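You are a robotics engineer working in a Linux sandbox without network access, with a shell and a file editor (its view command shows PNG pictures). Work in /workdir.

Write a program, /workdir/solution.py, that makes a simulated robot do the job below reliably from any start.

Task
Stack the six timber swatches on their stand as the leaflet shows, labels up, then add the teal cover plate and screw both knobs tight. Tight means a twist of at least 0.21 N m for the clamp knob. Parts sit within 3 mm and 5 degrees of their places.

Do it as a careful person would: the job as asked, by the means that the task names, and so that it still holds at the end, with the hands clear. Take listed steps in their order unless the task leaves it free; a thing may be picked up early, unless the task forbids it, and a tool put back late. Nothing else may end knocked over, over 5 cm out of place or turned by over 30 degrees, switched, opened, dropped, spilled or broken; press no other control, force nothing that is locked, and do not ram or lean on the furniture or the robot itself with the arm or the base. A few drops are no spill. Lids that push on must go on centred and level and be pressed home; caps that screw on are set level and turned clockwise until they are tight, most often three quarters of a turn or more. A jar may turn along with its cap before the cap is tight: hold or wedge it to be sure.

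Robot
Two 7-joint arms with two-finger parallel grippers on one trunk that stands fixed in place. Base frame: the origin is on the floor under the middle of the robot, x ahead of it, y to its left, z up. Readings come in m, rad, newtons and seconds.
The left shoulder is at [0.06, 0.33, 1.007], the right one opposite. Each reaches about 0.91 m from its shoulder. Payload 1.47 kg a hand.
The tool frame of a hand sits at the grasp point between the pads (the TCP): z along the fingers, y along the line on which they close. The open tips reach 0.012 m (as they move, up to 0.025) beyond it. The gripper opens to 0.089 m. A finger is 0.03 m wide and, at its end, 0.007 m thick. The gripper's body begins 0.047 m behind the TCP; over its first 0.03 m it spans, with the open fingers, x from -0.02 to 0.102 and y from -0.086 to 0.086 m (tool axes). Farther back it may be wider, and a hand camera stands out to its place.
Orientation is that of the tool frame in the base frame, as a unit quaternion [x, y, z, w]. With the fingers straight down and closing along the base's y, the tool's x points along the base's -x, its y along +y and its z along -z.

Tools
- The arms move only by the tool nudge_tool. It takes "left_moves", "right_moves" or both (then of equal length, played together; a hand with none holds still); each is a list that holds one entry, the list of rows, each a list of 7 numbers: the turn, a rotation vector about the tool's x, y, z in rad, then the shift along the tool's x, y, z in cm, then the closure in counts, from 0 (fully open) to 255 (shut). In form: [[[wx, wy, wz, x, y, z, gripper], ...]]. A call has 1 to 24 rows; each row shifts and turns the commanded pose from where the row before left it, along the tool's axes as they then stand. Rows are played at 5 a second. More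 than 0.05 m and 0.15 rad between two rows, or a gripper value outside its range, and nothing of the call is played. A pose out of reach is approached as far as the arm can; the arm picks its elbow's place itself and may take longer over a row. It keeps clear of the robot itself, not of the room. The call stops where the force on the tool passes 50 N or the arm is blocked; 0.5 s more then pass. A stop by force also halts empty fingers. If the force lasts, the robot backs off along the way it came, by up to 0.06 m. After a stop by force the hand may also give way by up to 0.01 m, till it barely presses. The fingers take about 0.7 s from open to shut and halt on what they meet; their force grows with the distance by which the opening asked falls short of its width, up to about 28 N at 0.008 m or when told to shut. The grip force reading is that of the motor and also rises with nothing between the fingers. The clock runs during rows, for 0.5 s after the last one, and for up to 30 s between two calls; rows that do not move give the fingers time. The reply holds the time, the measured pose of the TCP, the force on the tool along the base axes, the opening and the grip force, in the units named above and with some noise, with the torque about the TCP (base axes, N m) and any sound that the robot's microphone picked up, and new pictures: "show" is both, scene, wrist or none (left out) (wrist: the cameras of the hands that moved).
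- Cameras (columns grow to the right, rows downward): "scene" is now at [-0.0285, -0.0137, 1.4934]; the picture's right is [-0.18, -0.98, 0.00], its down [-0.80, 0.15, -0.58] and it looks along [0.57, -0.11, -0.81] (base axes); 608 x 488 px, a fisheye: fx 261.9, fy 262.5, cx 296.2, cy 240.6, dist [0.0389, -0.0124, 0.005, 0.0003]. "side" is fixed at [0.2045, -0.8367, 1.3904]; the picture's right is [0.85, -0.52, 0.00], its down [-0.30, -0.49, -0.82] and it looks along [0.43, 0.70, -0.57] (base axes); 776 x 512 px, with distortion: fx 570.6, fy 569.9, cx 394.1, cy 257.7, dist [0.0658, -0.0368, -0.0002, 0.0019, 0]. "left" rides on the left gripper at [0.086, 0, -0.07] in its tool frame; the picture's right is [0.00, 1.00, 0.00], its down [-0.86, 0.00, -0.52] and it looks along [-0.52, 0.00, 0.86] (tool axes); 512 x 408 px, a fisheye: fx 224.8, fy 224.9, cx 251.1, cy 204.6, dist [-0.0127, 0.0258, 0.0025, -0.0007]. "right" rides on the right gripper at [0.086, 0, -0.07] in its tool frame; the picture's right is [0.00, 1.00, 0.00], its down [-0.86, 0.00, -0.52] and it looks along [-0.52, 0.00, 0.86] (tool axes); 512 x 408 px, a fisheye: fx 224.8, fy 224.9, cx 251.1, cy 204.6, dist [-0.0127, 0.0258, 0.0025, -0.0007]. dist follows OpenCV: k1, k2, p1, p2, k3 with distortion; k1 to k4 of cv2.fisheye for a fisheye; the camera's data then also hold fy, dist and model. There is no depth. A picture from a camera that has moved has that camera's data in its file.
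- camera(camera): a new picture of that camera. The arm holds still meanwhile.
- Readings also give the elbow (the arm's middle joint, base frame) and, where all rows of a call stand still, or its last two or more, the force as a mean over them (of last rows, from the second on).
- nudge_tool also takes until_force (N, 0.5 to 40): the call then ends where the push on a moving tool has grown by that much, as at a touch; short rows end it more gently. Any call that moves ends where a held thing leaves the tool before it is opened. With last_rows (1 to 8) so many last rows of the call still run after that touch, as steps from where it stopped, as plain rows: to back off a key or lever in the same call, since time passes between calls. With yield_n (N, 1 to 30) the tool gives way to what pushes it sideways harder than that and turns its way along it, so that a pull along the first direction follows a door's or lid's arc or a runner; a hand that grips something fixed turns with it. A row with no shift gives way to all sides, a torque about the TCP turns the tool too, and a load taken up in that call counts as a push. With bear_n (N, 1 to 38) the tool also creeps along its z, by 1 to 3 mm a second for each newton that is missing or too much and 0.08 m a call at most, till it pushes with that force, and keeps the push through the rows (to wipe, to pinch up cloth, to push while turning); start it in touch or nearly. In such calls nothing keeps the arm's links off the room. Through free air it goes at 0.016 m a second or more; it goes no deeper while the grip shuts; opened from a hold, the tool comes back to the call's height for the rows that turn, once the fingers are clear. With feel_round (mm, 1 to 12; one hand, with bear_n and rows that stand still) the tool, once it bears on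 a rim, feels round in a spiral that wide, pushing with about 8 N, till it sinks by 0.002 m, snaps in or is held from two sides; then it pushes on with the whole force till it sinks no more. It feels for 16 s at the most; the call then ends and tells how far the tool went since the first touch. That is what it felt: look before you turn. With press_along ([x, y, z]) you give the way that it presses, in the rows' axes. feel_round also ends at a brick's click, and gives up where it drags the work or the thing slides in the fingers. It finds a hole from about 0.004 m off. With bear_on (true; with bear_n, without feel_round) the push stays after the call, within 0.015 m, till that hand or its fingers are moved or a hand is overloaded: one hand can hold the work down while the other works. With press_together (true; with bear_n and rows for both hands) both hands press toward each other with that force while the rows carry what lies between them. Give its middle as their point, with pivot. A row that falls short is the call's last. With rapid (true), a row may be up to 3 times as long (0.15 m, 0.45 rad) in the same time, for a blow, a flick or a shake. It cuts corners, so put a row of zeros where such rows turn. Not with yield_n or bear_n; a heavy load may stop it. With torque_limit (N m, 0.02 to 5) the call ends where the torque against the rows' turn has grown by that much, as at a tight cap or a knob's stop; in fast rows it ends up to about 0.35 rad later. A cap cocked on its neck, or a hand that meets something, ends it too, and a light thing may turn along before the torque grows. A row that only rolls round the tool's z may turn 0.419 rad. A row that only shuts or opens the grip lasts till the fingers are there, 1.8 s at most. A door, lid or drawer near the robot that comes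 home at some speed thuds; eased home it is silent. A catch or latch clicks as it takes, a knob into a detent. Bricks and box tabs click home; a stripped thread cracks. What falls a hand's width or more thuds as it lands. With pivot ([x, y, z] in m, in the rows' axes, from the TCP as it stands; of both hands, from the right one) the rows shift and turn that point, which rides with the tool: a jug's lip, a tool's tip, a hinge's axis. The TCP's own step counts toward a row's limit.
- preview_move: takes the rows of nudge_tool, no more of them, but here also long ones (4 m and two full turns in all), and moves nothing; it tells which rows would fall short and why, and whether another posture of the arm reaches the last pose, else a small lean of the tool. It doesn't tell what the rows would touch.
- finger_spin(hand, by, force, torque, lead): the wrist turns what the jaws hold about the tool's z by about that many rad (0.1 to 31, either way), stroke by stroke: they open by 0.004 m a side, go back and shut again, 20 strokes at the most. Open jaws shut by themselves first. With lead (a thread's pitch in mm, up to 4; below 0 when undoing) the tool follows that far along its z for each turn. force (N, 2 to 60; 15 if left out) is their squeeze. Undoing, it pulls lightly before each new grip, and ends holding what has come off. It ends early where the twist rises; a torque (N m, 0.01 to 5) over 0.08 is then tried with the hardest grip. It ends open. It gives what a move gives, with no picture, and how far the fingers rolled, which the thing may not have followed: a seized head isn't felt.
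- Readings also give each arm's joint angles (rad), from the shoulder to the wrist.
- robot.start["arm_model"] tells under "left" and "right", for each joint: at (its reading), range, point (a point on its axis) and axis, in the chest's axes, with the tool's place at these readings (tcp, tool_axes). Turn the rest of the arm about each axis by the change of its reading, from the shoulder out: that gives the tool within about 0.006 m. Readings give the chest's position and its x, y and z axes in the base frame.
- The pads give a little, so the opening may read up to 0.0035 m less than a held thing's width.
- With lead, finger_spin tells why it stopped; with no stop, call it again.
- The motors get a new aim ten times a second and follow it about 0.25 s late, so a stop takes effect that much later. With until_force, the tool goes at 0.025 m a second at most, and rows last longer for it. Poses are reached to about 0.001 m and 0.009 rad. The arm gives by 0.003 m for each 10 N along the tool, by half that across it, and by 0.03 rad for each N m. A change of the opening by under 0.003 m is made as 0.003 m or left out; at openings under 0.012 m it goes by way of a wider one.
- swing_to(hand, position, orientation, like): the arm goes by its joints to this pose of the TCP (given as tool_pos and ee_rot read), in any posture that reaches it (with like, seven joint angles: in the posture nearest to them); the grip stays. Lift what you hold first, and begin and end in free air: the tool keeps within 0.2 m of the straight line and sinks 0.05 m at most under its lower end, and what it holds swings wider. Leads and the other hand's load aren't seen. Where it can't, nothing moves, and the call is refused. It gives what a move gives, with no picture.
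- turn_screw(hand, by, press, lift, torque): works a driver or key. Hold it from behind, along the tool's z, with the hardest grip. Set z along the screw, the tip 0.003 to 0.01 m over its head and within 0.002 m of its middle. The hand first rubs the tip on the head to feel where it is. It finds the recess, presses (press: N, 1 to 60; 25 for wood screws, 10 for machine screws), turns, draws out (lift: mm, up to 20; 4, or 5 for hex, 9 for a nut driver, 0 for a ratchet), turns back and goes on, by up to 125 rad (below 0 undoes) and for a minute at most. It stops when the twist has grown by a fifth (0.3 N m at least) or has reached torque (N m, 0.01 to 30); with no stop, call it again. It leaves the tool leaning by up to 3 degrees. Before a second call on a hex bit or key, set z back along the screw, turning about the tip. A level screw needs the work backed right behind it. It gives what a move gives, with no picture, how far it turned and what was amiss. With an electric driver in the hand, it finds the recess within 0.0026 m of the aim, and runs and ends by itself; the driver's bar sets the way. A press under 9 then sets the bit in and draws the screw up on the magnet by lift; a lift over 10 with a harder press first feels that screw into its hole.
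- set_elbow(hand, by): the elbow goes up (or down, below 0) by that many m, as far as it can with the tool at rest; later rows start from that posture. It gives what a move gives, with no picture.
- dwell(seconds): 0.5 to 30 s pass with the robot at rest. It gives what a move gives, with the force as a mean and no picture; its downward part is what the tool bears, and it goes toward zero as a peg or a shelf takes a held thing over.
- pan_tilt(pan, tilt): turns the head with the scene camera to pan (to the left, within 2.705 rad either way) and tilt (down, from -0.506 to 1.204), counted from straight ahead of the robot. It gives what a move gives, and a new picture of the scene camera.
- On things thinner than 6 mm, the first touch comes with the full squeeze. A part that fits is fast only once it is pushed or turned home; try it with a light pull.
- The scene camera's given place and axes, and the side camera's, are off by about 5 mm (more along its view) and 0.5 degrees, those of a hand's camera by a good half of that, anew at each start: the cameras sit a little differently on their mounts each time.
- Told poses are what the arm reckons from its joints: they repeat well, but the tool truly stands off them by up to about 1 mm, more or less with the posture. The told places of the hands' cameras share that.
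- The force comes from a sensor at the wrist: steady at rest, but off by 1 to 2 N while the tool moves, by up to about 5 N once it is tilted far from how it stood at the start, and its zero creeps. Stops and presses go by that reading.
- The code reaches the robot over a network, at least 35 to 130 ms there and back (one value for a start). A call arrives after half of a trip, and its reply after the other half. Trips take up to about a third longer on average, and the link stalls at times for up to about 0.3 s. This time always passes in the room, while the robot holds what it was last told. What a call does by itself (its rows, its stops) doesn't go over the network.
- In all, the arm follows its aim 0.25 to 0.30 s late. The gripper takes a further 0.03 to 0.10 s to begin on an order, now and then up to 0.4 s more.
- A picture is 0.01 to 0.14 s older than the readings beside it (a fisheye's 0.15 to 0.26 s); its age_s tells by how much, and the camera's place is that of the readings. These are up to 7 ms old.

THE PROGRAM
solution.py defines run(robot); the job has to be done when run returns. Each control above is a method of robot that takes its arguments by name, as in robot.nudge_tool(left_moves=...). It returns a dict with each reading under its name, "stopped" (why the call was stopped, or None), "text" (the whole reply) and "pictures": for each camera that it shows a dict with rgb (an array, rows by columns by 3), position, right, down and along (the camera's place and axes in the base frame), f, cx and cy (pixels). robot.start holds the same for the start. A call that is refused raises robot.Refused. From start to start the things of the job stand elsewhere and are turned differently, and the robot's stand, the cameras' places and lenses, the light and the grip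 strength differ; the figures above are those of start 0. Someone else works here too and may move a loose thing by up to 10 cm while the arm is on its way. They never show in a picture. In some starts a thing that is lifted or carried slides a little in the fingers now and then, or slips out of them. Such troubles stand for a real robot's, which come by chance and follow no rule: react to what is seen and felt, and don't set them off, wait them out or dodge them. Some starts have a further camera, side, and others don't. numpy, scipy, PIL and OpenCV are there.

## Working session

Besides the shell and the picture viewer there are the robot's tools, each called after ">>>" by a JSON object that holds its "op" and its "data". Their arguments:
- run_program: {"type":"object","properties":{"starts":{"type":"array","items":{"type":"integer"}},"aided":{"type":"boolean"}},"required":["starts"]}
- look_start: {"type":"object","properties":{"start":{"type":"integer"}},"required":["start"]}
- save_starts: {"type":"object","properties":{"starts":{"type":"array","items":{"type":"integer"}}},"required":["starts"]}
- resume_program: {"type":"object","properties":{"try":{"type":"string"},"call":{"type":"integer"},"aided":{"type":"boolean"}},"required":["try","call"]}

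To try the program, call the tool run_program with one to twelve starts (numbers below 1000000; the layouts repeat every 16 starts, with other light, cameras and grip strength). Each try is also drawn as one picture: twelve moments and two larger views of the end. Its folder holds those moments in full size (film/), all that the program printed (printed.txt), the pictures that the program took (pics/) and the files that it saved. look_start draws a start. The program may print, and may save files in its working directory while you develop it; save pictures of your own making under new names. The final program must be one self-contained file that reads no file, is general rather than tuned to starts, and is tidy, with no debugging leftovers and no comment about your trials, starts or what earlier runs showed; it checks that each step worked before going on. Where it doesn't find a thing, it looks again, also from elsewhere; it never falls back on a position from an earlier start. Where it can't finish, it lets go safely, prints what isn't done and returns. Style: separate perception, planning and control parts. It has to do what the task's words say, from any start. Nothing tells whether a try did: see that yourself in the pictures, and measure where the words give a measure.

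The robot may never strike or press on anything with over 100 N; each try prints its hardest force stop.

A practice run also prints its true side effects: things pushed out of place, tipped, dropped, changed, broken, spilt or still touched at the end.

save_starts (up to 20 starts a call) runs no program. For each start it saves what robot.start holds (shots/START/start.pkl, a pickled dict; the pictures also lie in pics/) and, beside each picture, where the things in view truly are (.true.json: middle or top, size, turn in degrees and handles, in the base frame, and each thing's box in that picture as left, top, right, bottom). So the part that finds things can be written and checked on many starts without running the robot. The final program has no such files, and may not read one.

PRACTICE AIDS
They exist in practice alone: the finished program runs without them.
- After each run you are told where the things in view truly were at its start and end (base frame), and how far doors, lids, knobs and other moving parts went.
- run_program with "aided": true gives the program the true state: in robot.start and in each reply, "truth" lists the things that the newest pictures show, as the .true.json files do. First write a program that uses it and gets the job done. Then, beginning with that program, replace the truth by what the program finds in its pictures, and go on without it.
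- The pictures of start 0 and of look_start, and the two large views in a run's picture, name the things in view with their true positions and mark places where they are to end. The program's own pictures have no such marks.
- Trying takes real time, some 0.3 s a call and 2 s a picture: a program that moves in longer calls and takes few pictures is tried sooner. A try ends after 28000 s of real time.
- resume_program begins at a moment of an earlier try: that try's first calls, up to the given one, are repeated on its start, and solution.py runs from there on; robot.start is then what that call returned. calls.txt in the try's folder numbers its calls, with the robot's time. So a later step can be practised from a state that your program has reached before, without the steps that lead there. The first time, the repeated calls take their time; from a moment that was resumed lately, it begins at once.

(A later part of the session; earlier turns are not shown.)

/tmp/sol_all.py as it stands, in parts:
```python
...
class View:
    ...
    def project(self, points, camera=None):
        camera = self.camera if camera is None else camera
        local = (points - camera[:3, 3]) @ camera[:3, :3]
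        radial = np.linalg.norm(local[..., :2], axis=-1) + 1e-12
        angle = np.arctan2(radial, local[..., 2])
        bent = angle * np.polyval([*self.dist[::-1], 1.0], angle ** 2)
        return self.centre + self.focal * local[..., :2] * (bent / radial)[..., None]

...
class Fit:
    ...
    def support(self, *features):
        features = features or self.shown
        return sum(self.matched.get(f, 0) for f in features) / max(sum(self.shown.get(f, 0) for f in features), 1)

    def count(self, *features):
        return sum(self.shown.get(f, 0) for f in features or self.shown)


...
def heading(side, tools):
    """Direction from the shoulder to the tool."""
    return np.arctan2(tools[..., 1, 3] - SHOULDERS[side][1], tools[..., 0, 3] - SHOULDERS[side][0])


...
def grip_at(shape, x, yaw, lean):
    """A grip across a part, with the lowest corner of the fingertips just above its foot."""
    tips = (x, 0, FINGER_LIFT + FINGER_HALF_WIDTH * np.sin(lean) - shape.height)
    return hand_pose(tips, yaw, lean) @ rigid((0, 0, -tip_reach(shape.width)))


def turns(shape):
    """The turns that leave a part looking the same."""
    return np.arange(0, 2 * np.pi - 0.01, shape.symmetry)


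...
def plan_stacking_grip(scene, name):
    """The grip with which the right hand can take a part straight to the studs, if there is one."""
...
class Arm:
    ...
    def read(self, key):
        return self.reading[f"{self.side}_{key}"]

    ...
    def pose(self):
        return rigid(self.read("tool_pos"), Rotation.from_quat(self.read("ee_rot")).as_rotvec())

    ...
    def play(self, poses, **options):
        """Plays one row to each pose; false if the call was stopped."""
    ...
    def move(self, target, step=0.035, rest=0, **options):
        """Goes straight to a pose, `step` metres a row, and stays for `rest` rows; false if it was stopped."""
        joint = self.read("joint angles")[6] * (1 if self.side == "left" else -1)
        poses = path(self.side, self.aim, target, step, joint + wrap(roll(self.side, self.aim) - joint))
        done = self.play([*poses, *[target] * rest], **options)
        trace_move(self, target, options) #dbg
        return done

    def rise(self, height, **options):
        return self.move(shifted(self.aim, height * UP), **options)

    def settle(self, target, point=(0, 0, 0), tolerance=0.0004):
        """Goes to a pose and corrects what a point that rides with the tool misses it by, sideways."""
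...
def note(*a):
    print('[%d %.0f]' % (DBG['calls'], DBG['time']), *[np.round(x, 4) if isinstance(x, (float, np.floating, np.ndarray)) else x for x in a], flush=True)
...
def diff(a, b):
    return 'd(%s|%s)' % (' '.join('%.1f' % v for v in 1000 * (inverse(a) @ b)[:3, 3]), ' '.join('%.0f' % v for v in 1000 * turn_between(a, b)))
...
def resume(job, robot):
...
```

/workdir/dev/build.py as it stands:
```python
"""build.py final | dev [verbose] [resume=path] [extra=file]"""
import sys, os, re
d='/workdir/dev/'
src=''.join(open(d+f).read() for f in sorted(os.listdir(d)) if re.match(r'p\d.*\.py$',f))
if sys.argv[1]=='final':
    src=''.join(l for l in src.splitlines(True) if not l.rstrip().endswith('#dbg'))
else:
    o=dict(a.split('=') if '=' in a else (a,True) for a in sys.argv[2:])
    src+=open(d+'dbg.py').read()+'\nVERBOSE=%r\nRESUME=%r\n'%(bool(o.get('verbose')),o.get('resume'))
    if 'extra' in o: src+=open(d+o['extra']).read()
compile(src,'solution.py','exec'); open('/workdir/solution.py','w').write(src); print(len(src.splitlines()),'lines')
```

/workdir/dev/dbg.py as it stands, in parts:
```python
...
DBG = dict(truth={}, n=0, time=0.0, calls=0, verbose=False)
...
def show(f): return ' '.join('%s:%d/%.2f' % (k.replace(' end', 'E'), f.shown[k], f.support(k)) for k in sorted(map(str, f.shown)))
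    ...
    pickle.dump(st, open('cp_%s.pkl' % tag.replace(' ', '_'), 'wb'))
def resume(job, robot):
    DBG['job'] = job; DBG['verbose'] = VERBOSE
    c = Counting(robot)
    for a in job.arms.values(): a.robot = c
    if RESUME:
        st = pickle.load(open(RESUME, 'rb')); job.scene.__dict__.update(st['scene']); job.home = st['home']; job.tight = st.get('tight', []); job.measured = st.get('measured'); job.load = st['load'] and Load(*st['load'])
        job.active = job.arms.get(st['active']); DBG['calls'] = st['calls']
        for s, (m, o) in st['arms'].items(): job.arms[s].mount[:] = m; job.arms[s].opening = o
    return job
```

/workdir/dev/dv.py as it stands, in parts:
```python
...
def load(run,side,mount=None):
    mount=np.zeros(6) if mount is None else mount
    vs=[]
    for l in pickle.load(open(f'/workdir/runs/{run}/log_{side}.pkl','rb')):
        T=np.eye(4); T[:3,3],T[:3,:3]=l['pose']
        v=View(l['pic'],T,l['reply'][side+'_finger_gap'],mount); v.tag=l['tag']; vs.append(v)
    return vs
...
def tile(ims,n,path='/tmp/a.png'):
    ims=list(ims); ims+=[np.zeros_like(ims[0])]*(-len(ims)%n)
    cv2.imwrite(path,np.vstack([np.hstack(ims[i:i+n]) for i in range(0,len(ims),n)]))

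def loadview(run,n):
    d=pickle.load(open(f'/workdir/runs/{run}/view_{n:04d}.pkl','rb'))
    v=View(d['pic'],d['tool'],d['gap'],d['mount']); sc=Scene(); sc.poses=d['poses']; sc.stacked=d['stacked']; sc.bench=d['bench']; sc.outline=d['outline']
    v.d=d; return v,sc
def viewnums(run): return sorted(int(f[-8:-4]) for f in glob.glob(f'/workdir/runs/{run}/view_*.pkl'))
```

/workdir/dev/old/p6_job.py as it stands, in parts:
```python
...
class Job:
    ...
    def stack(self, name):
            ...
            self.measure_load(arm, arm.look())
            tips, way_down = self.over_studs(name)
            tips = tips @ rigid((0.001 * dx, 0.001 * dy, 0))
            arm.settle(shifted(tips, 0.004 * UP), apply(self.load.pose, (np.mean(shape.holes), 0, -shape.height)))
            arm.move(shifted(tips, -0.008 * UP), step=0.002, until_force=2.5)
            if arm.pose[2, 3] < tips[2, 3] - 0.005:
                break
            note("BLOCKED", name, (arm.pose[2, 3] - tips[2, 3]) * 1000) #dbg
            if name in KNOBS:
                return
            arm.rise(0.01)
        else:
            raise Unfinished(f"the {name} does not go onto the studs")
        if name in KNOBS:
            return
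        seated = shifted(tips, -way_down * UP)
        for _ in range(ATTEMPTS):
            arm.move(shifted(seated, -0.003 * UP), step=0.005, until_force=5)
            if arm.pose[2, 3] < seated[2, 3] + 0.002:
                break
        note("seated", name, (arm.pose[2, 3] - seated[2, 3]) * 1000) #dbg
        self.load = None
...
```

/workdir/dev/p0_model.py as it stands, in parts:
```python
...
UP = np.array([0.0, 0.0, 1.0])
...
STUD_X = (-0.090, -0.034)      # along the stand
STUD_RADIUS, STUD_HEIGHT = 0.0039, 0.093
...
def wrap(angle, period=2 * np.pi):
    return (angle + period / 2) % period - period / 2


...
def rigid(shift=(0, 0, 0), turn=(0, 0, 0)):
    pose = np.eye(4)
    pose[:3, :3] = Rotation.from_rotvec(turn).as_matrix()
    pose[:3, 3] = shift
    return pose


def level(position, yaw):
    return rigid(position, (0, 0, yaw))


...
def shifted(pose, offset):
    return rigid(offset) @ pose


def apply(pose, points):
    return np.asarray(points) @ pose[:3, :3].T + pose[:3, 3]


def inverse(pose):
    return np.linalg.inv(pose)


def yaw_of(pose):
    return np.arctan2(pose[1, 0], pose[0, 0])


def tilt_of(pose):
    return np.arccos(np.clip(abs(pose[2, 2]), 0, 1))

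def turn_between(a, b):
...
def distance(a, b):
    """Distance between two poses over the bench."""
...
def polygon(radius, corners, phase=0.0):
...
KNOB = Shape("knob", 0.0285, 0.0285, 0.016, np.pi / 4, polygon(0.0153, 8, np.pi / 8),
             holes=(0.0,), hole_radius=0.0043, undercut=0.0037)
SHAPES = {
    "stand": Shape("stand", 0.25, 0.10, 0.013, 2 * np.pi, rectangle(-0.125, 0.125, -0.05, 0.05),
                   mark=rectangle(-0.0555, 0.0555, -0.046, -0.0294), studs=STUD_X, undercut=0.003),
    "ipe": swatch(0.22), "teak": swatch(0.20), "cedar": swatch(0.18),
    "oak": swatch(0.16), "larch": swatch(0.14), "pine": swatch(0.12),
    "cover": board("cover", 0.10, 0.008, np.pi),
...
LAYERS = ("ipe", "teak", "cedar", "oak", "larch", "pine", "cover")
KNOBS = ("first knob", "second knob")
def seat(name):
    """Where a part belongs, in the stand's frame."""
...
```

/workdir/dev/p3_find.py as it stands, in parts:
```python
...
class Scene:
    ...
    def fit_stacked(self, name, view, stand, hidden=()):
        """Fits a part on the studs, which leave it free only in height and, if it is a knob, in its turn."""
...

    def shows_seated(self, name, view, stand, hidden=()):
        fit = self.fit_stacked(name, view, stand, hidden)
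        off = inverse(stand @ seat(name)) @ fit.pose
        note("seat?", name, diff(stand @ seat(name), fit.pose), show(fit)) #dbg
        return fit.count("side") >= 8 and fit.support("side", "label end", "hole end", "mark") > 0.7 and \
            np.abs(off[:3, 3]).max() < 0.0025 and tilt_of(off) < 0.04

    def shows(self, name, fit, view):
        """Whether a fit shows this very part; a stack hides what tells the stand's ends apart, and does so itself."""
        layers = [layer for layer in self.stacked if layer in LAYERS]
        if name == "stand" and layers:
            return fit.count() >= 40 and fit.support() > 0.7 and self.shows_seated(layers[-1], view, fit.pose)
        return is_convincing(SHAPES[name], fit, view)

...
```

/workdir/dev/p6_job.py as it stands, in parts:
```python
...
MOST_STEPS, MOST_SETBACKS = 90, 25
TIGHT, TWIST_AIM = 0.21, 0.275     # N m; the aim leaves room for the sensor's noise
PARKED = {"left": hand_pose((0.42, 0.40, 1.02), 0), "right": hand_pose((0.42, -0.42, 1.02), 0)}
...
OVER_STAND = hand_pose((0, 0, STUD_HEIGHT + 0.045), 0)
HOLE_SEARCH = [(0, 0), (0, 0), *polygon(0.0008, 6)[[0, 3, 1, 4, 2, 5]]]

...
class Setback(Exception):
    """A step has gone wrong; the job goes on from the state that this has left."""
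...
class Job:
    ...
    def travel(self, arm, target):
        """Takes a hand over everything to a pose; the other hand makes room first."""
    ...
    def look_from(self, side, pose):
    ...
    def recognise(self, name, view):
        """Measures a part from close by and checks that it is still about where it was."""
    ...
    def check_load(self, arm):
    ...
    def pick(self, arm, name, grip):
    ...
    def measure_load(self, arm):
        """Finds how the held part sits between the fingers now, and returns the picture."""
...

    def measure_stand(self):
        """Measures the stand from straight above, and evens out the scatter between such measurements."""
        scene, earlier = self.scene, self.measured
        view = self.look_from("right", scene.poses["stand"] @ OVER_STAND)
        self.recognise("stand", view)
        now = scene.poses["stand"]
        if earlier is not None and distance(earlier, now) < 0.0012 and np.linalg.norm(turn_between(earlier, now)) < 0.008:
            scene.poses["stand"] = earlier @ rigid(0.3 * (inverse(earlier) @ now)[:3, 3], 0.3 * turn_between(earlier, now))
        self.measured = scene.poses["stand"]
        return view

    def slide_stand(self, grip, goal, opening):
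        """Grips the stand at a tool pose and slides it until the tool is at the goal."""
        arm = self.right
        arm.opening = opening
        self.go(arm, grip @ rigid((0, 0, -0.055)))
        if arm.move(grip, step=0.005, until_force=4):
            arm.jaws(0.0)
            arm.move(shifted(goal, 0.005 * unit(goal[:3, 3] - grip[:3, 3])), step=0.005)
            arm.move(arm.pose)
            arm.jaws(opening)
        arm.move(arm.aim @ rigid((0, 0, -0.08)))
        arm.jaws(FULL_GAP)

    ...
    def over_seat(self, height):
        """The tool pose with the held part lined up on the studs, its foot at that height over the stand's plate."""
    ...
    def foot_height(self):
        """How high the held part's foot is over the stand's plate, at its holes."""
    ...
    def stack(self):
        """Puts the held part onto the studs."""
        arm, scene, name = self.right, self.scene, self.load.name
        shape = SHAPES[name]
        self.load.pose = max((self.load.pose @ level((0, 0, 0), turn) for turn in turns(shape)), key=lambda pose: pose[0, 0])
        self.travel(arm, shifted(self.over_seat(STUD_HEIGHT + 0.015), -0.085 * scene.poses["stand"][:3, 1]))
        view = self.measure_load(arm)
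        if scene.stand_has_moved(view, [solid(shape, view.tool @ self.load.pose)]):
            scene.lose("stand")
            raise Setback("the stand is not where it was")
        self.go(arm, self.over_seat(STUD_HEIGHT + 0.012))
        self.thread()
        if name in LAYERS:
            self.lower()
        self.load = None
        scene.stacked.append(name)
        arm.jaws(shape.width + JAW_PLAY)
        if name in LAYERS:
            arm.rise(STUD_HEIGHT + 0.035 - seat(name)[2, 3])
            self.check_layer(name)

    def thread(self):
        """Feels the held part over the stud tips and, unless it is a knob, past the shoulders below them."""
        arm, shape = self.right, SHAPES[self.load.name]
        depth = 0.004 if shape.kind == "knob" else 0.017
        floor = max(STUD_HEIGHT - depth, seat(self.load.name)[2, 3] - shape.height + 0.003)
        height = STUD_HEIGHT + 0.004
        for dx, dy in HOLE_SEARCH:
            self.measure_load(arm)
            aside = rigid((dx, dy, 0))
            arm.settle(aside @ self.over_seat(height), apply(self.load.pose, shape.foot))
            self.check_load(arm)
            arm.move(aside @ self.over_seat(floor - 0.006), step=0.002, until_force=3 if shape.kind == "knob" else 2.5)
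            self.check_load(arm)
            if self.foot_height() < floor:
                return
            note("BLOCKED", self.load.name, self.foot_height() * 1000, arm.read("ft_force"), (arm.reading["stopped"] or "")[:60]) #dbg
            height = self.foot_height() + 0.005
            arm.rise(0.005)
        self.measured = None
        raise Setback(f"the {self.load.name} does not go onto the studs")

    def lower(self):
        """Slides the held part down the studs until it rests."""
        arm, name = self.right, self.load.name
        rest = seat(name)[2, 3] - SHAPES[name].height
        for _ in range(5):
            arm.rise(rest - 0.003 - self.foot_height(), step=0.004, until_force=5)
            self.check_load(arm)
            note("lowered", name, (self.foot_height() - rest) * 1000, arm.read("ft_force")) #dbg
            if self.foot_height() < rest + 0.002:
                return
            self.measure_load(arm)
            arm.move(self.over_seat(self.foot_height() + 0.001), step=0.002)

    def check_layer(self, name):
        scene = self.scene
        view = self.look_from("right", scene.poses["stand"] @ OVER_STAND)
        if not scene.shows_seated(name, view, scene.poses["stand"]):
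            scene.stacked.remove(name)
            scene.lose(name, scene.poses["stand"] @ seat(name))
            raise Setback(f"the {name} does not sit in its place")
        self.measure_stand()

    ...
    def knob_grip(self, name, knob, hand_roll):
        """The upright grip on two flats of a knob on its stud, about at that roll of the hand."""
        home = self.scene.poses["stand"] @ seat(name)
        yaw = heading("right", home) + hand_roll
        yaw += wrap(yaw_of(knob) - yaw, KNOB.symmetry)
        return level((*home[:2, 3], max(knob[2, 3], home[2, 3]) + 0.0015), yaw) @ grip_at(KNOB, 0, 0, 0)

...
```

```bash
cd /workdir; grep -v "seat?" runs/012_start6/printed.txt | cut -c1-260 | head -90
```

```text
[301 506] confirm stand d(0.5 0.3 -0.2|-2 1 0) holeE:1/1.00 labelE:20/1.00 mark:2/0.96 side:100/1.00 stud:4/0.75 T(0.3 -0.7 -0.5)
[304 510] confirm first knob d(-0.8 0.1 -0.6|-0 -0 1) hole:16/1.00 side:33/1.00 T(-0.5 -0.3 -0.8)
[309 517] gripped first knob 0.0292 [0.1, -0.5, -0.3] d(0.7 0.0 0.3|3 -3 -0)
[314 523] held first knob d(-0.6 -0.3 0.2|0 10 -0) hole:16/0.96 side:27/0.80
[316 525] held first knob d(0.4 0.2 0.3|-0 -4 0) hole:16/0.98 side:27/0.84
[318 529] BLOCKED first knob 92.6848 [-0.1, 0.2, -0.3] stopped in row 5 (right hand): the force on the tool changed
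[320 531] held first knob d(0.3 -0.3 0.8|0 -8 -1) hole:16/1.00 side:27/0.74
[324 536] BLOCKED first knob 93.6195 [-0.6, -0.2, -0.1] stopped in row 5 (right hand): the force on the tool changed
[326 538] held first knob d(0.2 -0.2 -0.3|-0 3 -1) hole:16/1.00 side:24/0.71
[329 543] BLOCKED first knob 94.2083 [-0.2, -0.4, 0.4] stopped in row 5 (right hand): the force on the tool changed
[331 544] held first knob d(-0.4 0.3 0.4|0 -19 -2) hole:16/0.86 side:27/0.84
[339 555] knob first knob d(-0.9 -1.0 7.7|0 -0 -35) hole:16/1.00 side:33/0.80
[345 592] spin None 6.283 [ 0.6725 -0.0155  0.8681] 0.0085
[347 623] spin None 6.283 [ 0.6729 -0.0154  0.8675] 0.0082
[351 656] spin None 6.283 [ 0.6734 -0.0159  0.8664] 0.0108
[356 690] spin None 6.283 [ 0.673  -0.0154  0.8647] 0.002
[361 724] spin None 6.283 [ 0.6727 -0.0155  0.8637] 0.0045
[366 766] spin the twist at the wrist rose to the torque asked for 5.952 [ 0.6728 -0.0157  0.8622] 0.0045
[369 770] knob first knob d(-1.1 -0.8 0.0|-0 -1 121) hole:16/0.94 side:33/0.78
[394 804] twists 0.01 [0.14, 0.1, 0.03, 0.0, 0.13, 0.13, 0.18, 0.24, 0.2, 0.21, 0.26, 0.22, 0.22, 0.31, 0.27, 0.26, 0.31] 0.03 0.0288 [1.4, -0.2, -0.3]
The first knob took a twist of 0.29 N m.
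[399 810] confirm second knob d(-1.4 -1.0 -0.5|-0 -0 -3) hole:16/1.00 side:33/1.00 T(-0.4 -0.9 0.4)
[405 819] gripped second knob 0.0292 [-0.4, -0.5, 1.8] d(0.8 0.1 -0.8|4 2 3)
[410 827] held second knob d(-0.3 -0.4 0.6|-0 8 1) hole:16/1.00 side:27/0.93
[412 829] held second knob d(0.2 0.2 0.3|0 0 -0) hole:16/1.00 side:27/0.83
[415 834] BLOCKED second knob 93.8921 [0.0, -0.2, 0.2] stopped in row 5 (right hand): the force on the tool changed
[417 836] held second knob d(0.1 -0.0 -0.3|0 -3 -0) hole:16/1.00 side:27/0.85
[420 841] BLOCKED second knob 92.1539 [-0.2, -0.5, -0.3] stopped in row 6 (right hand): the force on the tool changed
[422 842] held second knob d(0.0 0.0 0.3|0 17 1) hole:16/1.00 side:27/0.77
[425 847] BLOCKED second knob 93.3527 [-0.2, -0.4, 0.1] stopped in row 5 (right hand): the force on the tool changed
[427 849] held second knob d(0.3 -0.0 0.4|-0 -1 2) hole:16/0.92 side:27/0.86
[435 859] knob second knob d(-1.3 -0.8 7.4|-0 -1 44) hole:16/1.00 side:33/0.97
[439 894] spin None 6.283 [ 0.6973 -0.0658  0.8682] 0.002
[441 925] spin None 6.283 [ 0.6979 -0.0657  0.8677] 0.0082
[444 957] spin None 6.283 [ 0.6972 -0.0658  0.8649] 0.0057
[449 992] spin None 6.283 [ 0.6975 -0.0658  0.8648] 0.0072
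[451 1023] spin None 6.283 [ 0.697  -0.0659  0.8633] 0.0072
[453 1053] spin None 6.283 [ 0.6967 -0.0662  0.8622] 0.002
[458 1072] spin the twist at the wrist rose to the torque asked for 0.035 [ 0.698  -0.0659  0.8618] 0.0057
[461 1076] knob second knob d(-0.0 -0.6 0.9|-0 -0 -324) hole:16/0.94 side:30/0.82
[476 1099] twists 0.01 [0.08, 0.01, 0.23, 0.2, 0.29, 0.29, 0.39] 0.03 0.0288 [-1.2, -0.9, 0.8]
The second knob took a twist of 0.29 N m.
[481 1105] unconfirmed stand holeE:2/1.00 labelE:20/1.00 mark:2/1.00 side:100/1.00
Setback: the stand is not where it was.
[486 1116] found stand [ 0.7124 -0.0962  0.7542] T(0.4 -0.2 -0.4)
[489 1120] unconfirmed stand holeE:2/1.00 labelE:20/1.00 mark:2/1.00 side:100/1.00
Setback: the stand is not where it was.
[494 1131] found stand [ 0.7126 -0.0962  0.7542] T(0.6 -0.2 -0.4)
[497 1135] unconfirmed stand holeE:2/1.00 labelE:20/1.00 mark:2/1.00 side:100/1.00
Setback: the stand is not where it was.
[502 1146] found stand [ 0.7127 -0.0964  0.7541] T(0.7 -0.4 -0.4)
[505 1150] unconfirmed stand holeE:2/1.00 labelE:20/1.00 mark:2/1.00 side:100/1.00
Setback: the stand is not where it was.
[510 1161] found stand [ 0.7126 -0.0963  0.754 ] T(0.6 -0.3 -0.4)
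[513 1166] unconfirmed stand holeE:2/1.00 labelE:20/1.00 mark:2/1.00 side:100/1.00
Setback: the stand is not where it was.
[518 1177] found stand [ 0.7127 -0.0963  0.7539] T(0.7 -0.3 -0.4)
[521 1182] unconfirmed stand holeE:2/1.00 labelE:20/1.00 mark:2/1.00 side:100/1.00
Setback: the stand is not where it was.
[526 1192] found stand [ 0.7126 -0.0964  0.7542] T(0.6 -0.4 -0.4)
[529 1198] unconfirmed stand holeE:2/1.00 labelE:20/1.00 mark:2/1.00 side:100/1.00
Setback: the stand is not where it was.
[534 1209] found stand [ 0.7126 -0.0961  0.7541] T(0.6 -0.1 -0.4)
[537 1214] unconfirmed stand holeE:2/1.00 labelE:20/1.00 mark:2/1.00 side:100/1.00
Setback: the stand is not where it was.
[542 1225] found stand [ 0.7128 -0.0964  0.754 ] T(0.8 -0.4 -0.4)
[545 1229] unconfirmed stand holeE:2/1.00 labelE:20/1.00 mark:2/1.00 side:100/1.00
Setback: the stand is not where it was.
[550 1240] found stand [ 0.7126 -0.0962  0.7542] T(0.6 -0.2 -0.4)
[553 1244] unconfirmed stand holeE:2/1.00 labelE:20/1.00 mark:2/1.00 side:100/1.00
Setback: the stand is not where it was.
[558 1255] found stand [ 0.7126 -0.0962  0.7542] T(0.6 -0.2 -0.4)
[561 1260] unconfirmed stand holeE:2/1.00 labelE:20/1.00 mark:2/1.00 side:100/1.00
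Setback: the stand is not where it was.
[566 1271] found stand [ 0.7125 -0.0963  0.7542] T(0.5 -0.3 -0.4)
[569 1277] unconfirmed stand holeE:2/1.00 labelE:20/1.00 mark:2/1.00 side:100/1.00
Setback: the stand is not where it was.
[574 1288] found stand [ 0.7126 -0.0963  0.7541] T(0.6 -0.3 -0.4)
[577 1294] unconfirmed stand holeE:2/1.00 labelE:20/1.00 mark:2/1.00 side:100/1.00
Setback: the stand is not where it was.
[582 1306] found stand [ 0.7124 -0.0962  0.7541] T(0.4 -0.2 -0.4)
[585 1311] unconfirmed stand holeE:2/1.00 labelE:20/1.00 mark:2/1.00 side:100/1.00
Setback: the stand is not where it was.
[590 1322] found stand [ 0.7126 -0.0963  0.7541] T(0.6 -0.3 -0.4)
[593 1327] unconfirmed stand holeE:2/1.00 labelE:20/1.00 mark:2/1.00 side:100/1.00
Setback: the stand is not where it was.
[598 1338] found stand [ 0.7125 -0.0964  0.7541] T(0.5 -0.4 -0.4)
[601 1342] unconfirmed stand holeE:2/1.00 labelE:20/1.00 mark:2/1.00 side:100/1.00
Setback: the stand is not where it was.
[606 1352] found stand [ 0.7125 -0.0962  0.7541] T(0.5 -0.2 -0.4)
```

View /workdir/runs/012_start6/film.png

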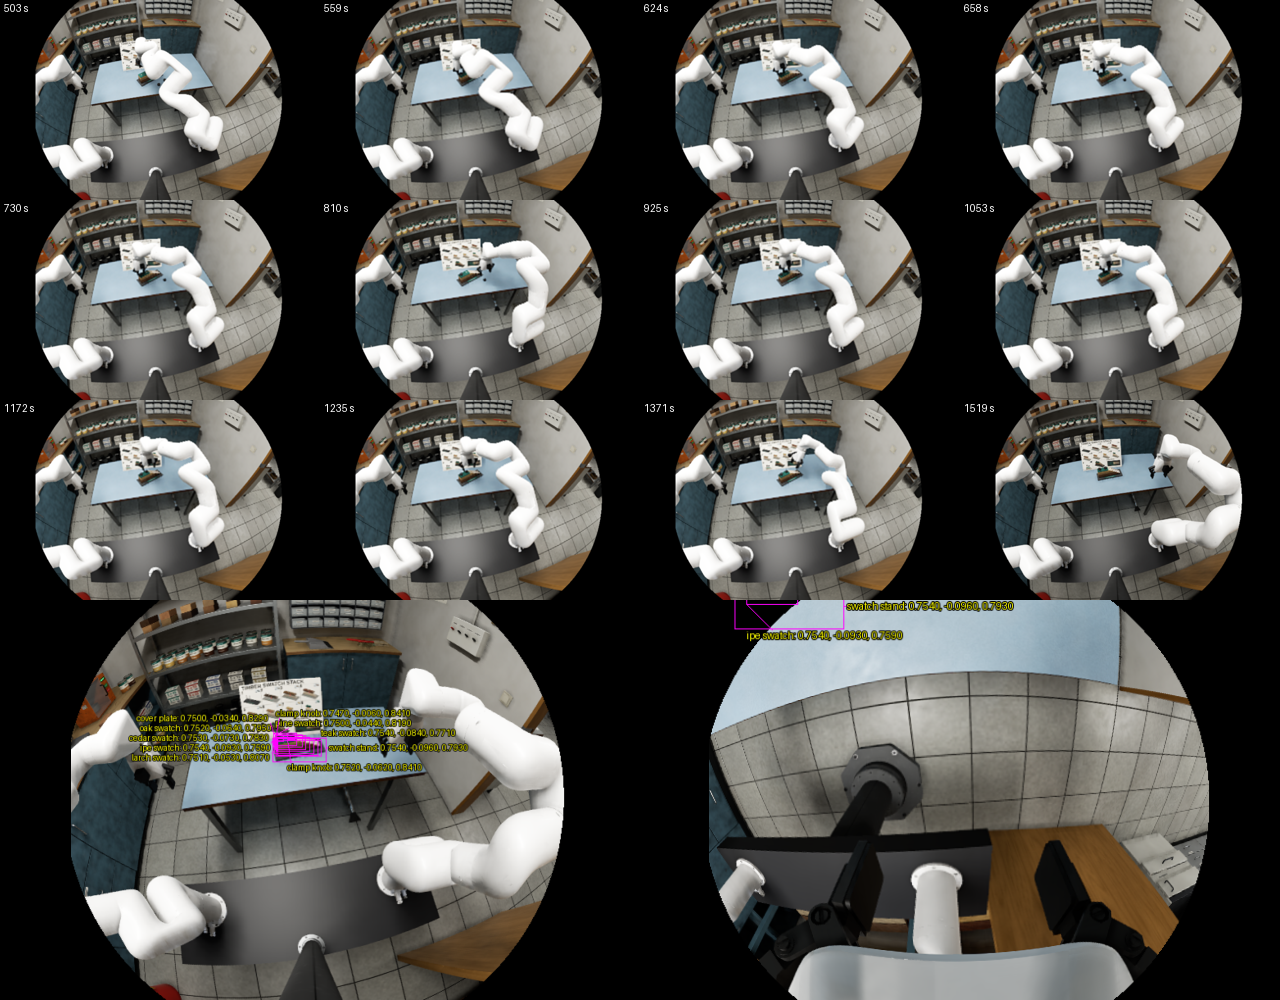

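View /workdir/start0/pics/000_side.png

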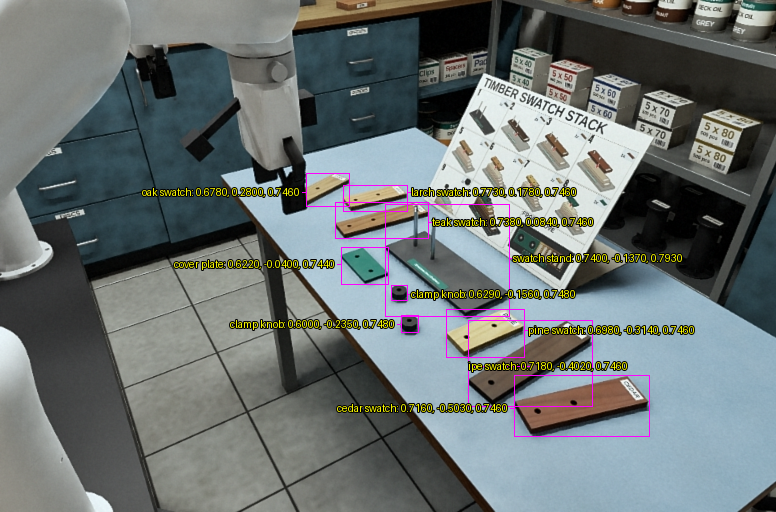

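```bash
cd /workdir/dev; cat > t12.py <<'EOF'
from dv import *
from t9 import crop
run='012_start6'; print(viewnums(run)[:25])
def circ(im,v,P,c,half,k,col):
    for q in v.project(P):
        cv2.circle(im,tuple(np.round(((q-c+half+.5)*k-.5)*16).astype(int)),16,col,-1,cv2.LINE_AA,4)
ims=[]
def cr(run,n,i,half=22,k=10):
    v,sc=loadview(run,n); v.rgb=255*(v.rgb/255)**.7; S=sc.poses['stand']
    c=np.round(v.project(apply(S,(STUD_X[i],0,STUD_HEIGHT-.004)))).astype(int)
    im=cv2.copyMakeBorder(v.rgb[...,::-1].astype(np.uint8),half,half,half,half,cv2.BORDER_CONSTANT)[c[1]:c[1]+2*half,c[0]:c[0]+2*half]
    im=cv2.resize(im,None,fx=k,fy=k,interpolation=cv2.INTER_CUBIC)
    circ(im,v,apply(S,np.c_[polygon(STUD_RADIUS,16)+(STUD_X[i],0),np.full(16,STUD_HEIGHT)]),c,half,k,(0,0,255))
    return im
tile([cr(run,301,1),cr(run,301,0),cr(run,314,0),cr(run,316,1),cr(run,339,1),cr(run,369,1),cr('007_start6',62,1),cr('007_start6',62,0)],4)
EOF
python t12.py
```

```text
[301, 304, 314, 316, 320, 326, 331, 339, 369, 399, 410, 412, 417, 422, 427, 435, 461, 481, 484, 486, 489, 492, 494, 497, 500]
```

View /tmp/a.png

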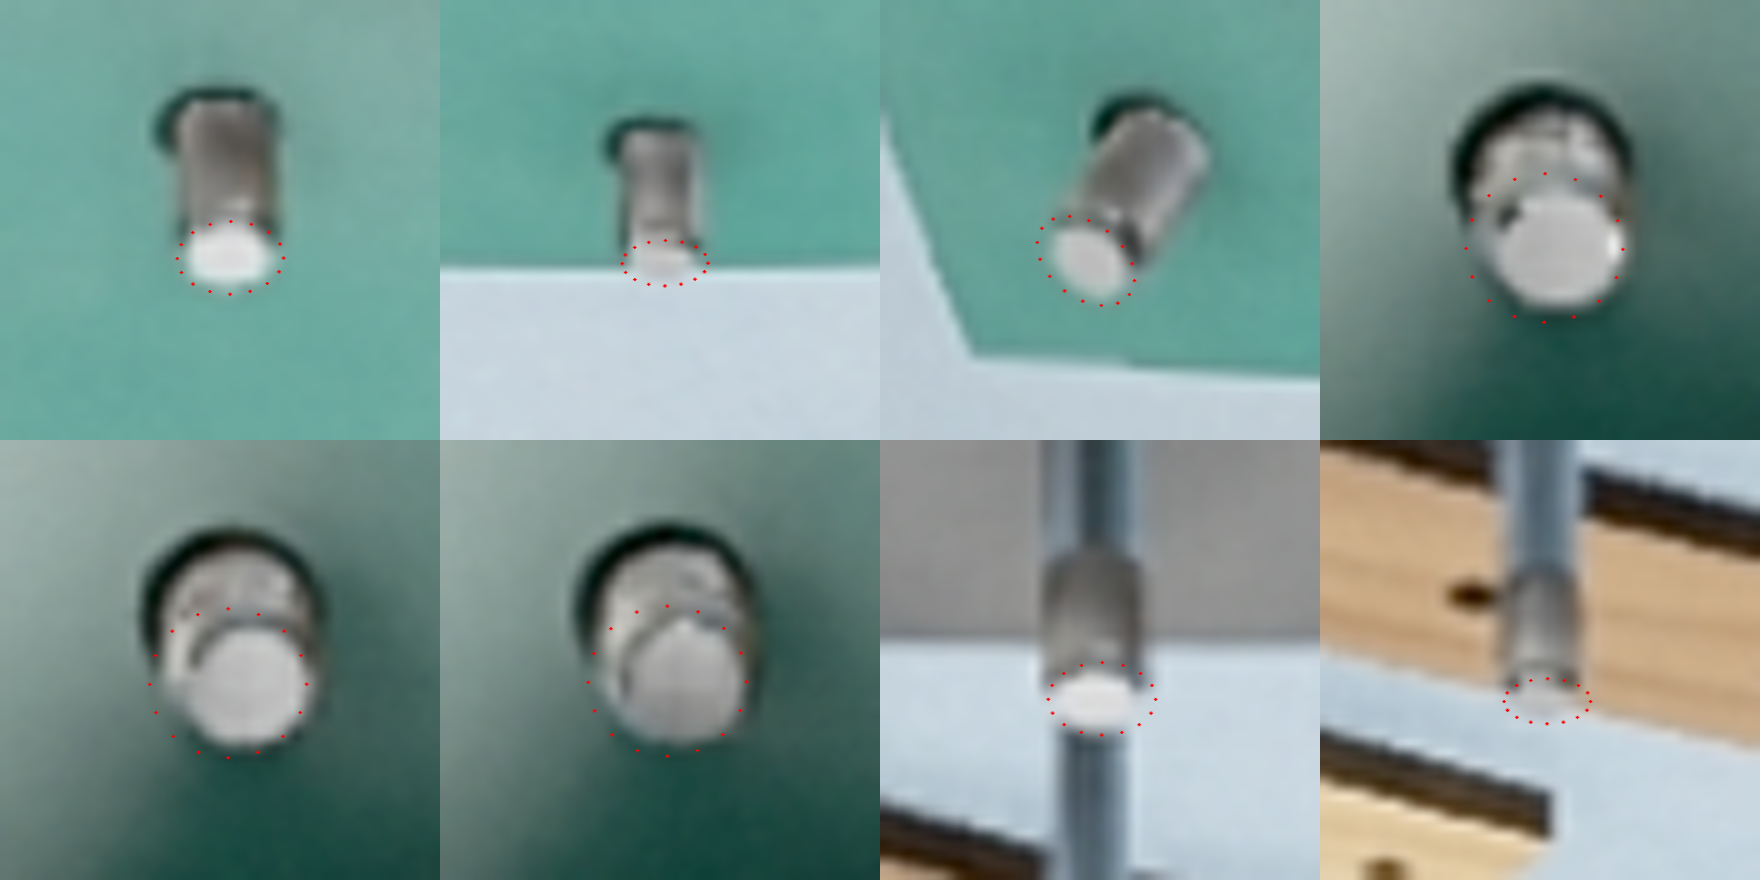

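```bash
cd /workdir/dev; cat > x5.py <<'EOF'

def run(robot):
    job = resume(Job(robot), robot); arm = job.right; sc = job.scene
    job.measure_stand(); name = 'first knob'
    job.pick(arm, name, plan_stacking_grip(sc, name))
    job.load.pose = max((job.load.pose @ level((0, 0, 0), turn) for turn in turns(KNOB)), key=lambda pose: pose[0, 0])
    job.travel(arm, job.over_seat(STUD_HEIGHT + 0.012))
    for i, (dx, dy) in enumerate([(0, 0), (1, 1), (-2.5, 0), (0, -2), (1.5, -1), (-1, 2.5)]):
        job.measure_load(arm)
        a = rigid((dx / 1000, dy / 1000, 0))
        arm.settle(a @ job.over_seat(STUD_HEIGHT + 0.003), apply(job.load.pose, KNOB.foot))
        arm.move(a @ job.over_seat(STUD_HEIGHT - 0.01), step=0.002, until_force=3)
        note('touch', dx, dy, job.foot_height() * 1000)
        arm.play([arm.aim], bear_n=6, feel_round=3); 
        r = arm.reading; arm.aim = arm.pose
        note('felt', job.foot_height() * 1000, diff(rigid(job.over_seat(0)[:3, 3]), rigid(arm.pose[:3, 3])), r['stopped'], arm.read('ft_force'), arm.gap,
             {k: v for k, v in r.items() if not k.startswith(('left', 'right', 'chest', 'head')) and k not in ('text', 'truth', 'pictures')})
        if i == 0: print(r['text'][-500:])
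        arm.play([arm.aim] * 3); note('rest', job.foot_height() * 1000, arm.read('ft_force'))
        arm.move(shifted(arm.aim, (STUD_HEIGHT + .012 - job.foot_height()) * UP), step=.004, until_force=6)
        if arm.reading['stopped']: note(arm.reading['stopped']); break
    job.measure_load(arm)
EOF
python build.py dev resume=/workdir/runs/007_start6/cp_cover.pkl extra=x5.py
```

```text
1559 lines
```

>>> {"op": "resume_program", "data": {"try": "007_start6", "call": 299}}

```text
start 6: the program ran to its end; ended at 537 s after 24 calls; force stops 0; side effects: none; picture: runs/013_start6/film.png
truly, at the start (base frame, m): swatch stand middle [0.765, -0.106, 0.793], turned -81.0 degrees; ipe swatch middle [0.712, -0.395, 0.746], turned 5.0 degrees; teak swatch middle [0.652, 0.094, 0.746], turned 2.0 degrees; cedar swatch middle [0.747, -0.519, 0.746], turned 12.0 degrees; oak swatch middle [0.728, 0.28, 0.746], turned 12.0 degrees; larch swatch middle [0.654, 0.183, 0.746], turned -3.0 degrees; pine swatch middle [0.661, -0.302, 0.746], turned 9.0 degrees; cover plate middle [0.62, -0.013, 0.744], turned -82.0 degrees; clamp knob middle [0.604, -0.161, 0.748], turned -102.0 degrees; clamp knob middle [0.651, -0.228, 0.748], turned -97.0 degrees
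truly, at the end (base frame, m): swatch stand middle [0.712, -0.096, 0.793], turned -64.0 degrees; ipe swatch middle [0.711, -0.094, 0.759], turned -64.0 degrees; teak swatch middle [0.708, -0.086, 0.771], turned -64.0 degrees; cedar swatch middle [0.703, -0.076, 0.783], turned -64.0 degrees; oak swatch middle [0.699, -0.068, 0.795], turned -64.0 degrees; larch swatch middle [0.694, -0.058, 0.807], turned -64.0 degrees; pine swatch middle [0.69, -0.05, 0.819], turned -64.0 degrees; cover plate middle [0.685, -0.041, 0.829], turned 116.0 degrees; clamp knob middle [0.673, -0.016, 0.849], turned -135.0 degrees; clamp knob middle [0.651, -0.228, 0.748], turned -97.0 degrees; swatch stack leaflet middle [0.964, -0.041, 0.873], turned -92.0 degrees
[301 506] seat? cover d(-0.7 0.5 -0.6|0 -1 -4) hole:32/0.72 holeE:10/0.90 labelE:10/1.00 side:40/1.00
[301 506] confirm stand d(0.7 0.3 0.0|-2 1 0) holeE:1/1.00 labelE:20/1.00 mark:2/0.85 side:100/1.00 stud:8/0.75 
[304 510] confirm first knob d(-0.8 0.2 -0.5|-0 -0 3) hole:16/1.00 side:33/1.00 
[310 519] gripped first knob 0.0292 [0.0, 0.2, -0.3] d(-0.1 0.5 -0.7|3 3 -0)
[315 524] held first knob d(-1.0 -0.4 0.6|-0 2 -1) hole:16/0.85 side:27/0.85
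[319 530] touch 0 0 93.1707
[320 534] felt 87.1815 d(-1.4 0.2 87.2|0 0 0) stopped in row 1 (right hand): it sank and bears again, or is held from two sides; the commanded pose is now the measured one [0.0, 0.7, -0.1] 0.0284 {'stopped': 'stopped in row 1 (right hand): it sank and bears again, or is held from two sides; the commanded pose is now the measured one', 'time': 533.9, 'the right tool went since the first touch': [-0.0008, 0.0002, -0.0059], 'stopped in row 1 (right hand)': 'it sank and bears again, or is held from two sides; the commanded pose is now the measured one'}
int angles: [0.934, 1.147, -1.086, 0.946, 0.956, 1.463, 1.244]
right_elbow: [0.2621, -0.1349, 1.1049]
right joints allow a turn about the tool's z of: [1.745, -4.538]
the right tool went since the first touch: [-0.0008, 0.0002, -0.0059]
chest position: [-0.0003, -0.0001, 1.007]
chest axes: [[1.0, 0.0, 0.0], [0.0, 1.0, 0.0], [0.0, 0.0, 1.0]]
head pan, tilt: [-0.187, 0.984]
stopped in row 1 (right hand): it sank and bears again, or is held from two sides; the commanded pose is now the measured one
[321 535] rest 87.1815 [0.2, 0.4, -0.1]
[322 536] stopped in row 3 (right hand): the force on the tool changed by as much as was asked; the commanded pose now lies on the row's line, as far along as the tool got
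[323 537] held first knob d(0.1 0.0 0.9|-0 -15 -1) hole:16/0.91 side:24/0.48
```

```bash
cd /workdir; cut -c1-330 runs/013_start6/printed.txt | head -50
```

```text
[301 506] seat? cover d(-0.7 0.5 -0.6|0 -1 -4) hole:32/0.72 holeE:10/0.90 labelE:10/1.00 side:40/1.00
[301 506] confirm stand d(0.7 0.3 0.0|-2 1 0) holeE:1/1.00 labelE:20/1.00 mark:2/0.85 side:100/1.00 stud:8/0.75 
[304 510] confirm first knob d(-0.8 0.2 -0.5|-0 -0 3) hole:16/1.00 side:33/1.00 
[310 519] gripped first knob 0.0292 [0.0, 0.2, -0.3] d(-0.1 0.5 -0.7|3 3 -0)
[315 524] held first knob d(-1.0 -0.4 0.6|-0 2 -1) hole:16/0.85 side:27/0.85
[319 530] touch 0 0 93.1707
[320 534] felt 87.1815 d(-1.4 0.2 87.2|0 0 0) stopped in row 1 (right hand): it sank and bears again, or is held from two sides; the commanded pose is now the measured one [0.0, 0.7, -0.1] 0.0284 {'stopped': 'stopped in row 1 (right hand): it sank and bears again, or is held from two sides; the commanded pose is now the measured
int angles: [0.934, 1.147, -1.086, 0.946, 0.956, 1.463, 1.244]
right_elbow: [0.2621, -0.1349, 1.1049]
right joints allow a turn about the tool's z of: [1.745, -4.538]
the right tool went since the first touch: [-0.0008, 0.0002, -0.0059]
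chest position: [-0.0003, -0.0001, 1.007]
chest axes: [[1.0, 0.0, 0.0], [0.0, 1.0, 0.0], [0.0, 0.0, 1.0]]
head pan, tilt: [-0.187, 0.984]
stopped in row 1 (right hand): it sank and bears again, or is held from two sides; the commanded pose is now the measured one
[321 535] rest 87.1815 [0.2, 0.4, -0.1]
[322 536] stopped in row 3 (right hand): the force on the tool changed by as much as was asked; the commanded pose now lies on the row's line, as far along as the tool got
[323 537] held first knob d(0.1 0.0 0.9|-0 -15 -1) hole:16/0.91 side:24/0.48
```

```bash
cd /workdir/dev; python - <<'EOF'
s=open('p3_find.py').read()
a=s.index('    def shows_seated('); b=s.index('    def shows(self')
s=s[:a]+'''    def shows_seated(self, name, view, stand, hidden=(), play=0.004):
        """Whether the view shows a layer within `play` of its place on a stand at this pose."""
        fit = self.fit_stacked(name, view, stand, hidden)
        off = inverse(stand @ seat(name)) @ fit.pose
        if play < 0.004 or hidden: note("seat?", name, diff(stand @ seat(name), fit.pose), show(fit)) #dbg
        return fit.count("side") >= 8 and fit.support("side", "label end", "hole end", "mark") > 0.7 and \\
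            np.abs(off[:3, 3]).max() < play and tilt_of(off) < 0.04

'''+s[b:]
open('p3_find.py','w').write(s)
s=open('p6_job.py').read()
s=s.replace('''scene.shows_seated(name, view, scene.poses["stand"]):
            scene.stacked.remove''','''scene.shows_seated(name, view, scene.poses["stand"], play=0.0025):
            scene.stacked.remove''')
s=s.replace("HOLE_SEARCH = [(0, 0), (0, 0), *polygon(0.0008, 6)[[0, 3, 1, 4, 2, 5]]]","HOLE_SEARCH = [(0, 0), *polygon(0.0008, 6)[[0, 3, 1, 4, 2, 5]], *polygon(0.0015, 6, np.pi / 6)]")
s=s.replace('''        self.thread()
        if name in LAYERS:
            self.lower()
''','''        if name in KNOBS:
            self.start_knob()
        else:
            self.thread()
            self.lower()
''')
a=s.index('    def thread(self):'); b=s.index('    def lower(self):')
s=s[:a]+'''    def try_holes(self, height, floor, aside=(0, 0)):
        """Lines the held part up at one height and lowers it gently; true if it gets below the other."""
        arm, offset = self.right, rigid((*aside, 0))
        self.measure_load(arm)
        arm.settle(offset @ self.over_seat(height), apply(self.load.pose, SHAPES[self.load.name].foot))
        self.check_load(arm)
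        arm.move(offset @ self.over_seat(floor - 0.006), step=0.002, until_force=2.5)
        self.check_load(arm)
        if self.foot_height() >= floor: note("BLOCKED", self.load.name, self.foot_height() * 1000, aside) #dbg
        return self.foot_height() < floor

    def thread(self):
        """Gets the held layer over the stud tips and past the shoulders below them, trying around if it catches."""
        name, height = self.load.name, STUD_HEIGHT + 0.004
        floor = max(STUD_HEIGHT - 0.017, seat(name)[2, 3] - SHAPES[name].height + 0.003)
        for aside in HOLE_SEARCH:
            if self.try_holes(height, floor, aside):
                return
            height = self.foot_height() + 0.005
            self.right.rise(0.005)
        self.measured = None
        raise Setback(f"the {name} does not go onto the studs")

    def start_knob(self):
        """Sets the held knob on its stud, feeling round for it if need be; there the thread catches it."""
        arm, floor = self.right, STUD_HEIGHT - 0.0035
        for _ in range(3):
            if self.try_holes(STUD_HEIGHT + 0.004, floor):
                return
            arm.play([arm.aim], bear_n=6, feel_round=3)
            self.check_load(arm)
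            note("felt", self.foot_height() * 1000, arm.reading.get("the right tool went since the first touch"), arm.reading["stopped"][:90]) #dbg
            if self.foot_height() < floor:
                return
            arm.rise(0.008, step=0.003, until_force=5)
        self.measured = None
        raise Setback(f"the {self.load.name} does not go onto its stud")

'''+s[b:]
s=s.replace('''        home = self.scene.poses["stand"] @ seat(name)
        yaw = heading("right", home) + hand_roll
        yaw += wrap(yaw_of(knob) - yaw, KNOB.symmetry)
        return level((*home[:2, 3], max(knob[2, 3], home[2, 3]) + 0.0015), yaw) @ grip_at(KNOB, 0, 0, 0)''','''        lowest = (self.scene.poses["stand"] @ seat(name))[2, 3]
        yaw = heading("right", knob) + hand_roll
        yaw += wrap(yaw_of(knob) - yaw, KNOB.symmetry)
        return level((*knob[:2, 3], max(knob[2, 3], lowest) + 0.0018), yaw) @ grip_at(KNOB, 0, 0, 0)''')
s=s.replace("TIGHT, TWIST_AIM = 0.21, 0.275 ","TIGHT, TWIST_AIM = 0.21, 0.28  ")
# one look serves both the layer's check and the stand's measurement
a=s.index('    def measure_stand(self):'); b=s.index('    def slide_stand(')
s=s[:a]+'''    def measure_stand(self, view=None):
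        """Measures the stand from straight above, and evens out the scatter between such measurements."""
        scene, earlier = self.scene, self.measured
        self.recognise("stand", view or self.look_from("right", scene.poses["stand"] @ OVER_STAND))
        now = scene.poses["stand"]
        if earlier is not None and distance(earlier, now) < 0.0012 and np.linalg.norm(turn_between(earlier, now)) < 0.008:
            scene.poses["stand"] = earlier @ rigid(0.3 * (inverse(earlier) @ now)[:3, 3], 0.3 * turn_between(earlier, now))
        self.measured = scene.poses["stand"]

'''+s[b:]
s=s.replace('''does not sit in its place")
        self.measure_stand()''','''does not sit in its place")
        self.measure_stand(view)''')
open('p6_job.py','w').write(s)
s=open('dbg.py').read()
s=s.replace("def resume(job, robot):\n","""import atexit
def summary():
    print('.' * 1500); print('calls', DBG['calls'], 'time', DBG['time'], *DBG.get('events', []), sep=' | ')
def resume(job, robot):
""")
open('dbg.py','w').write(s)
EOF
python build.py dev
```

```text
1558 lines
```

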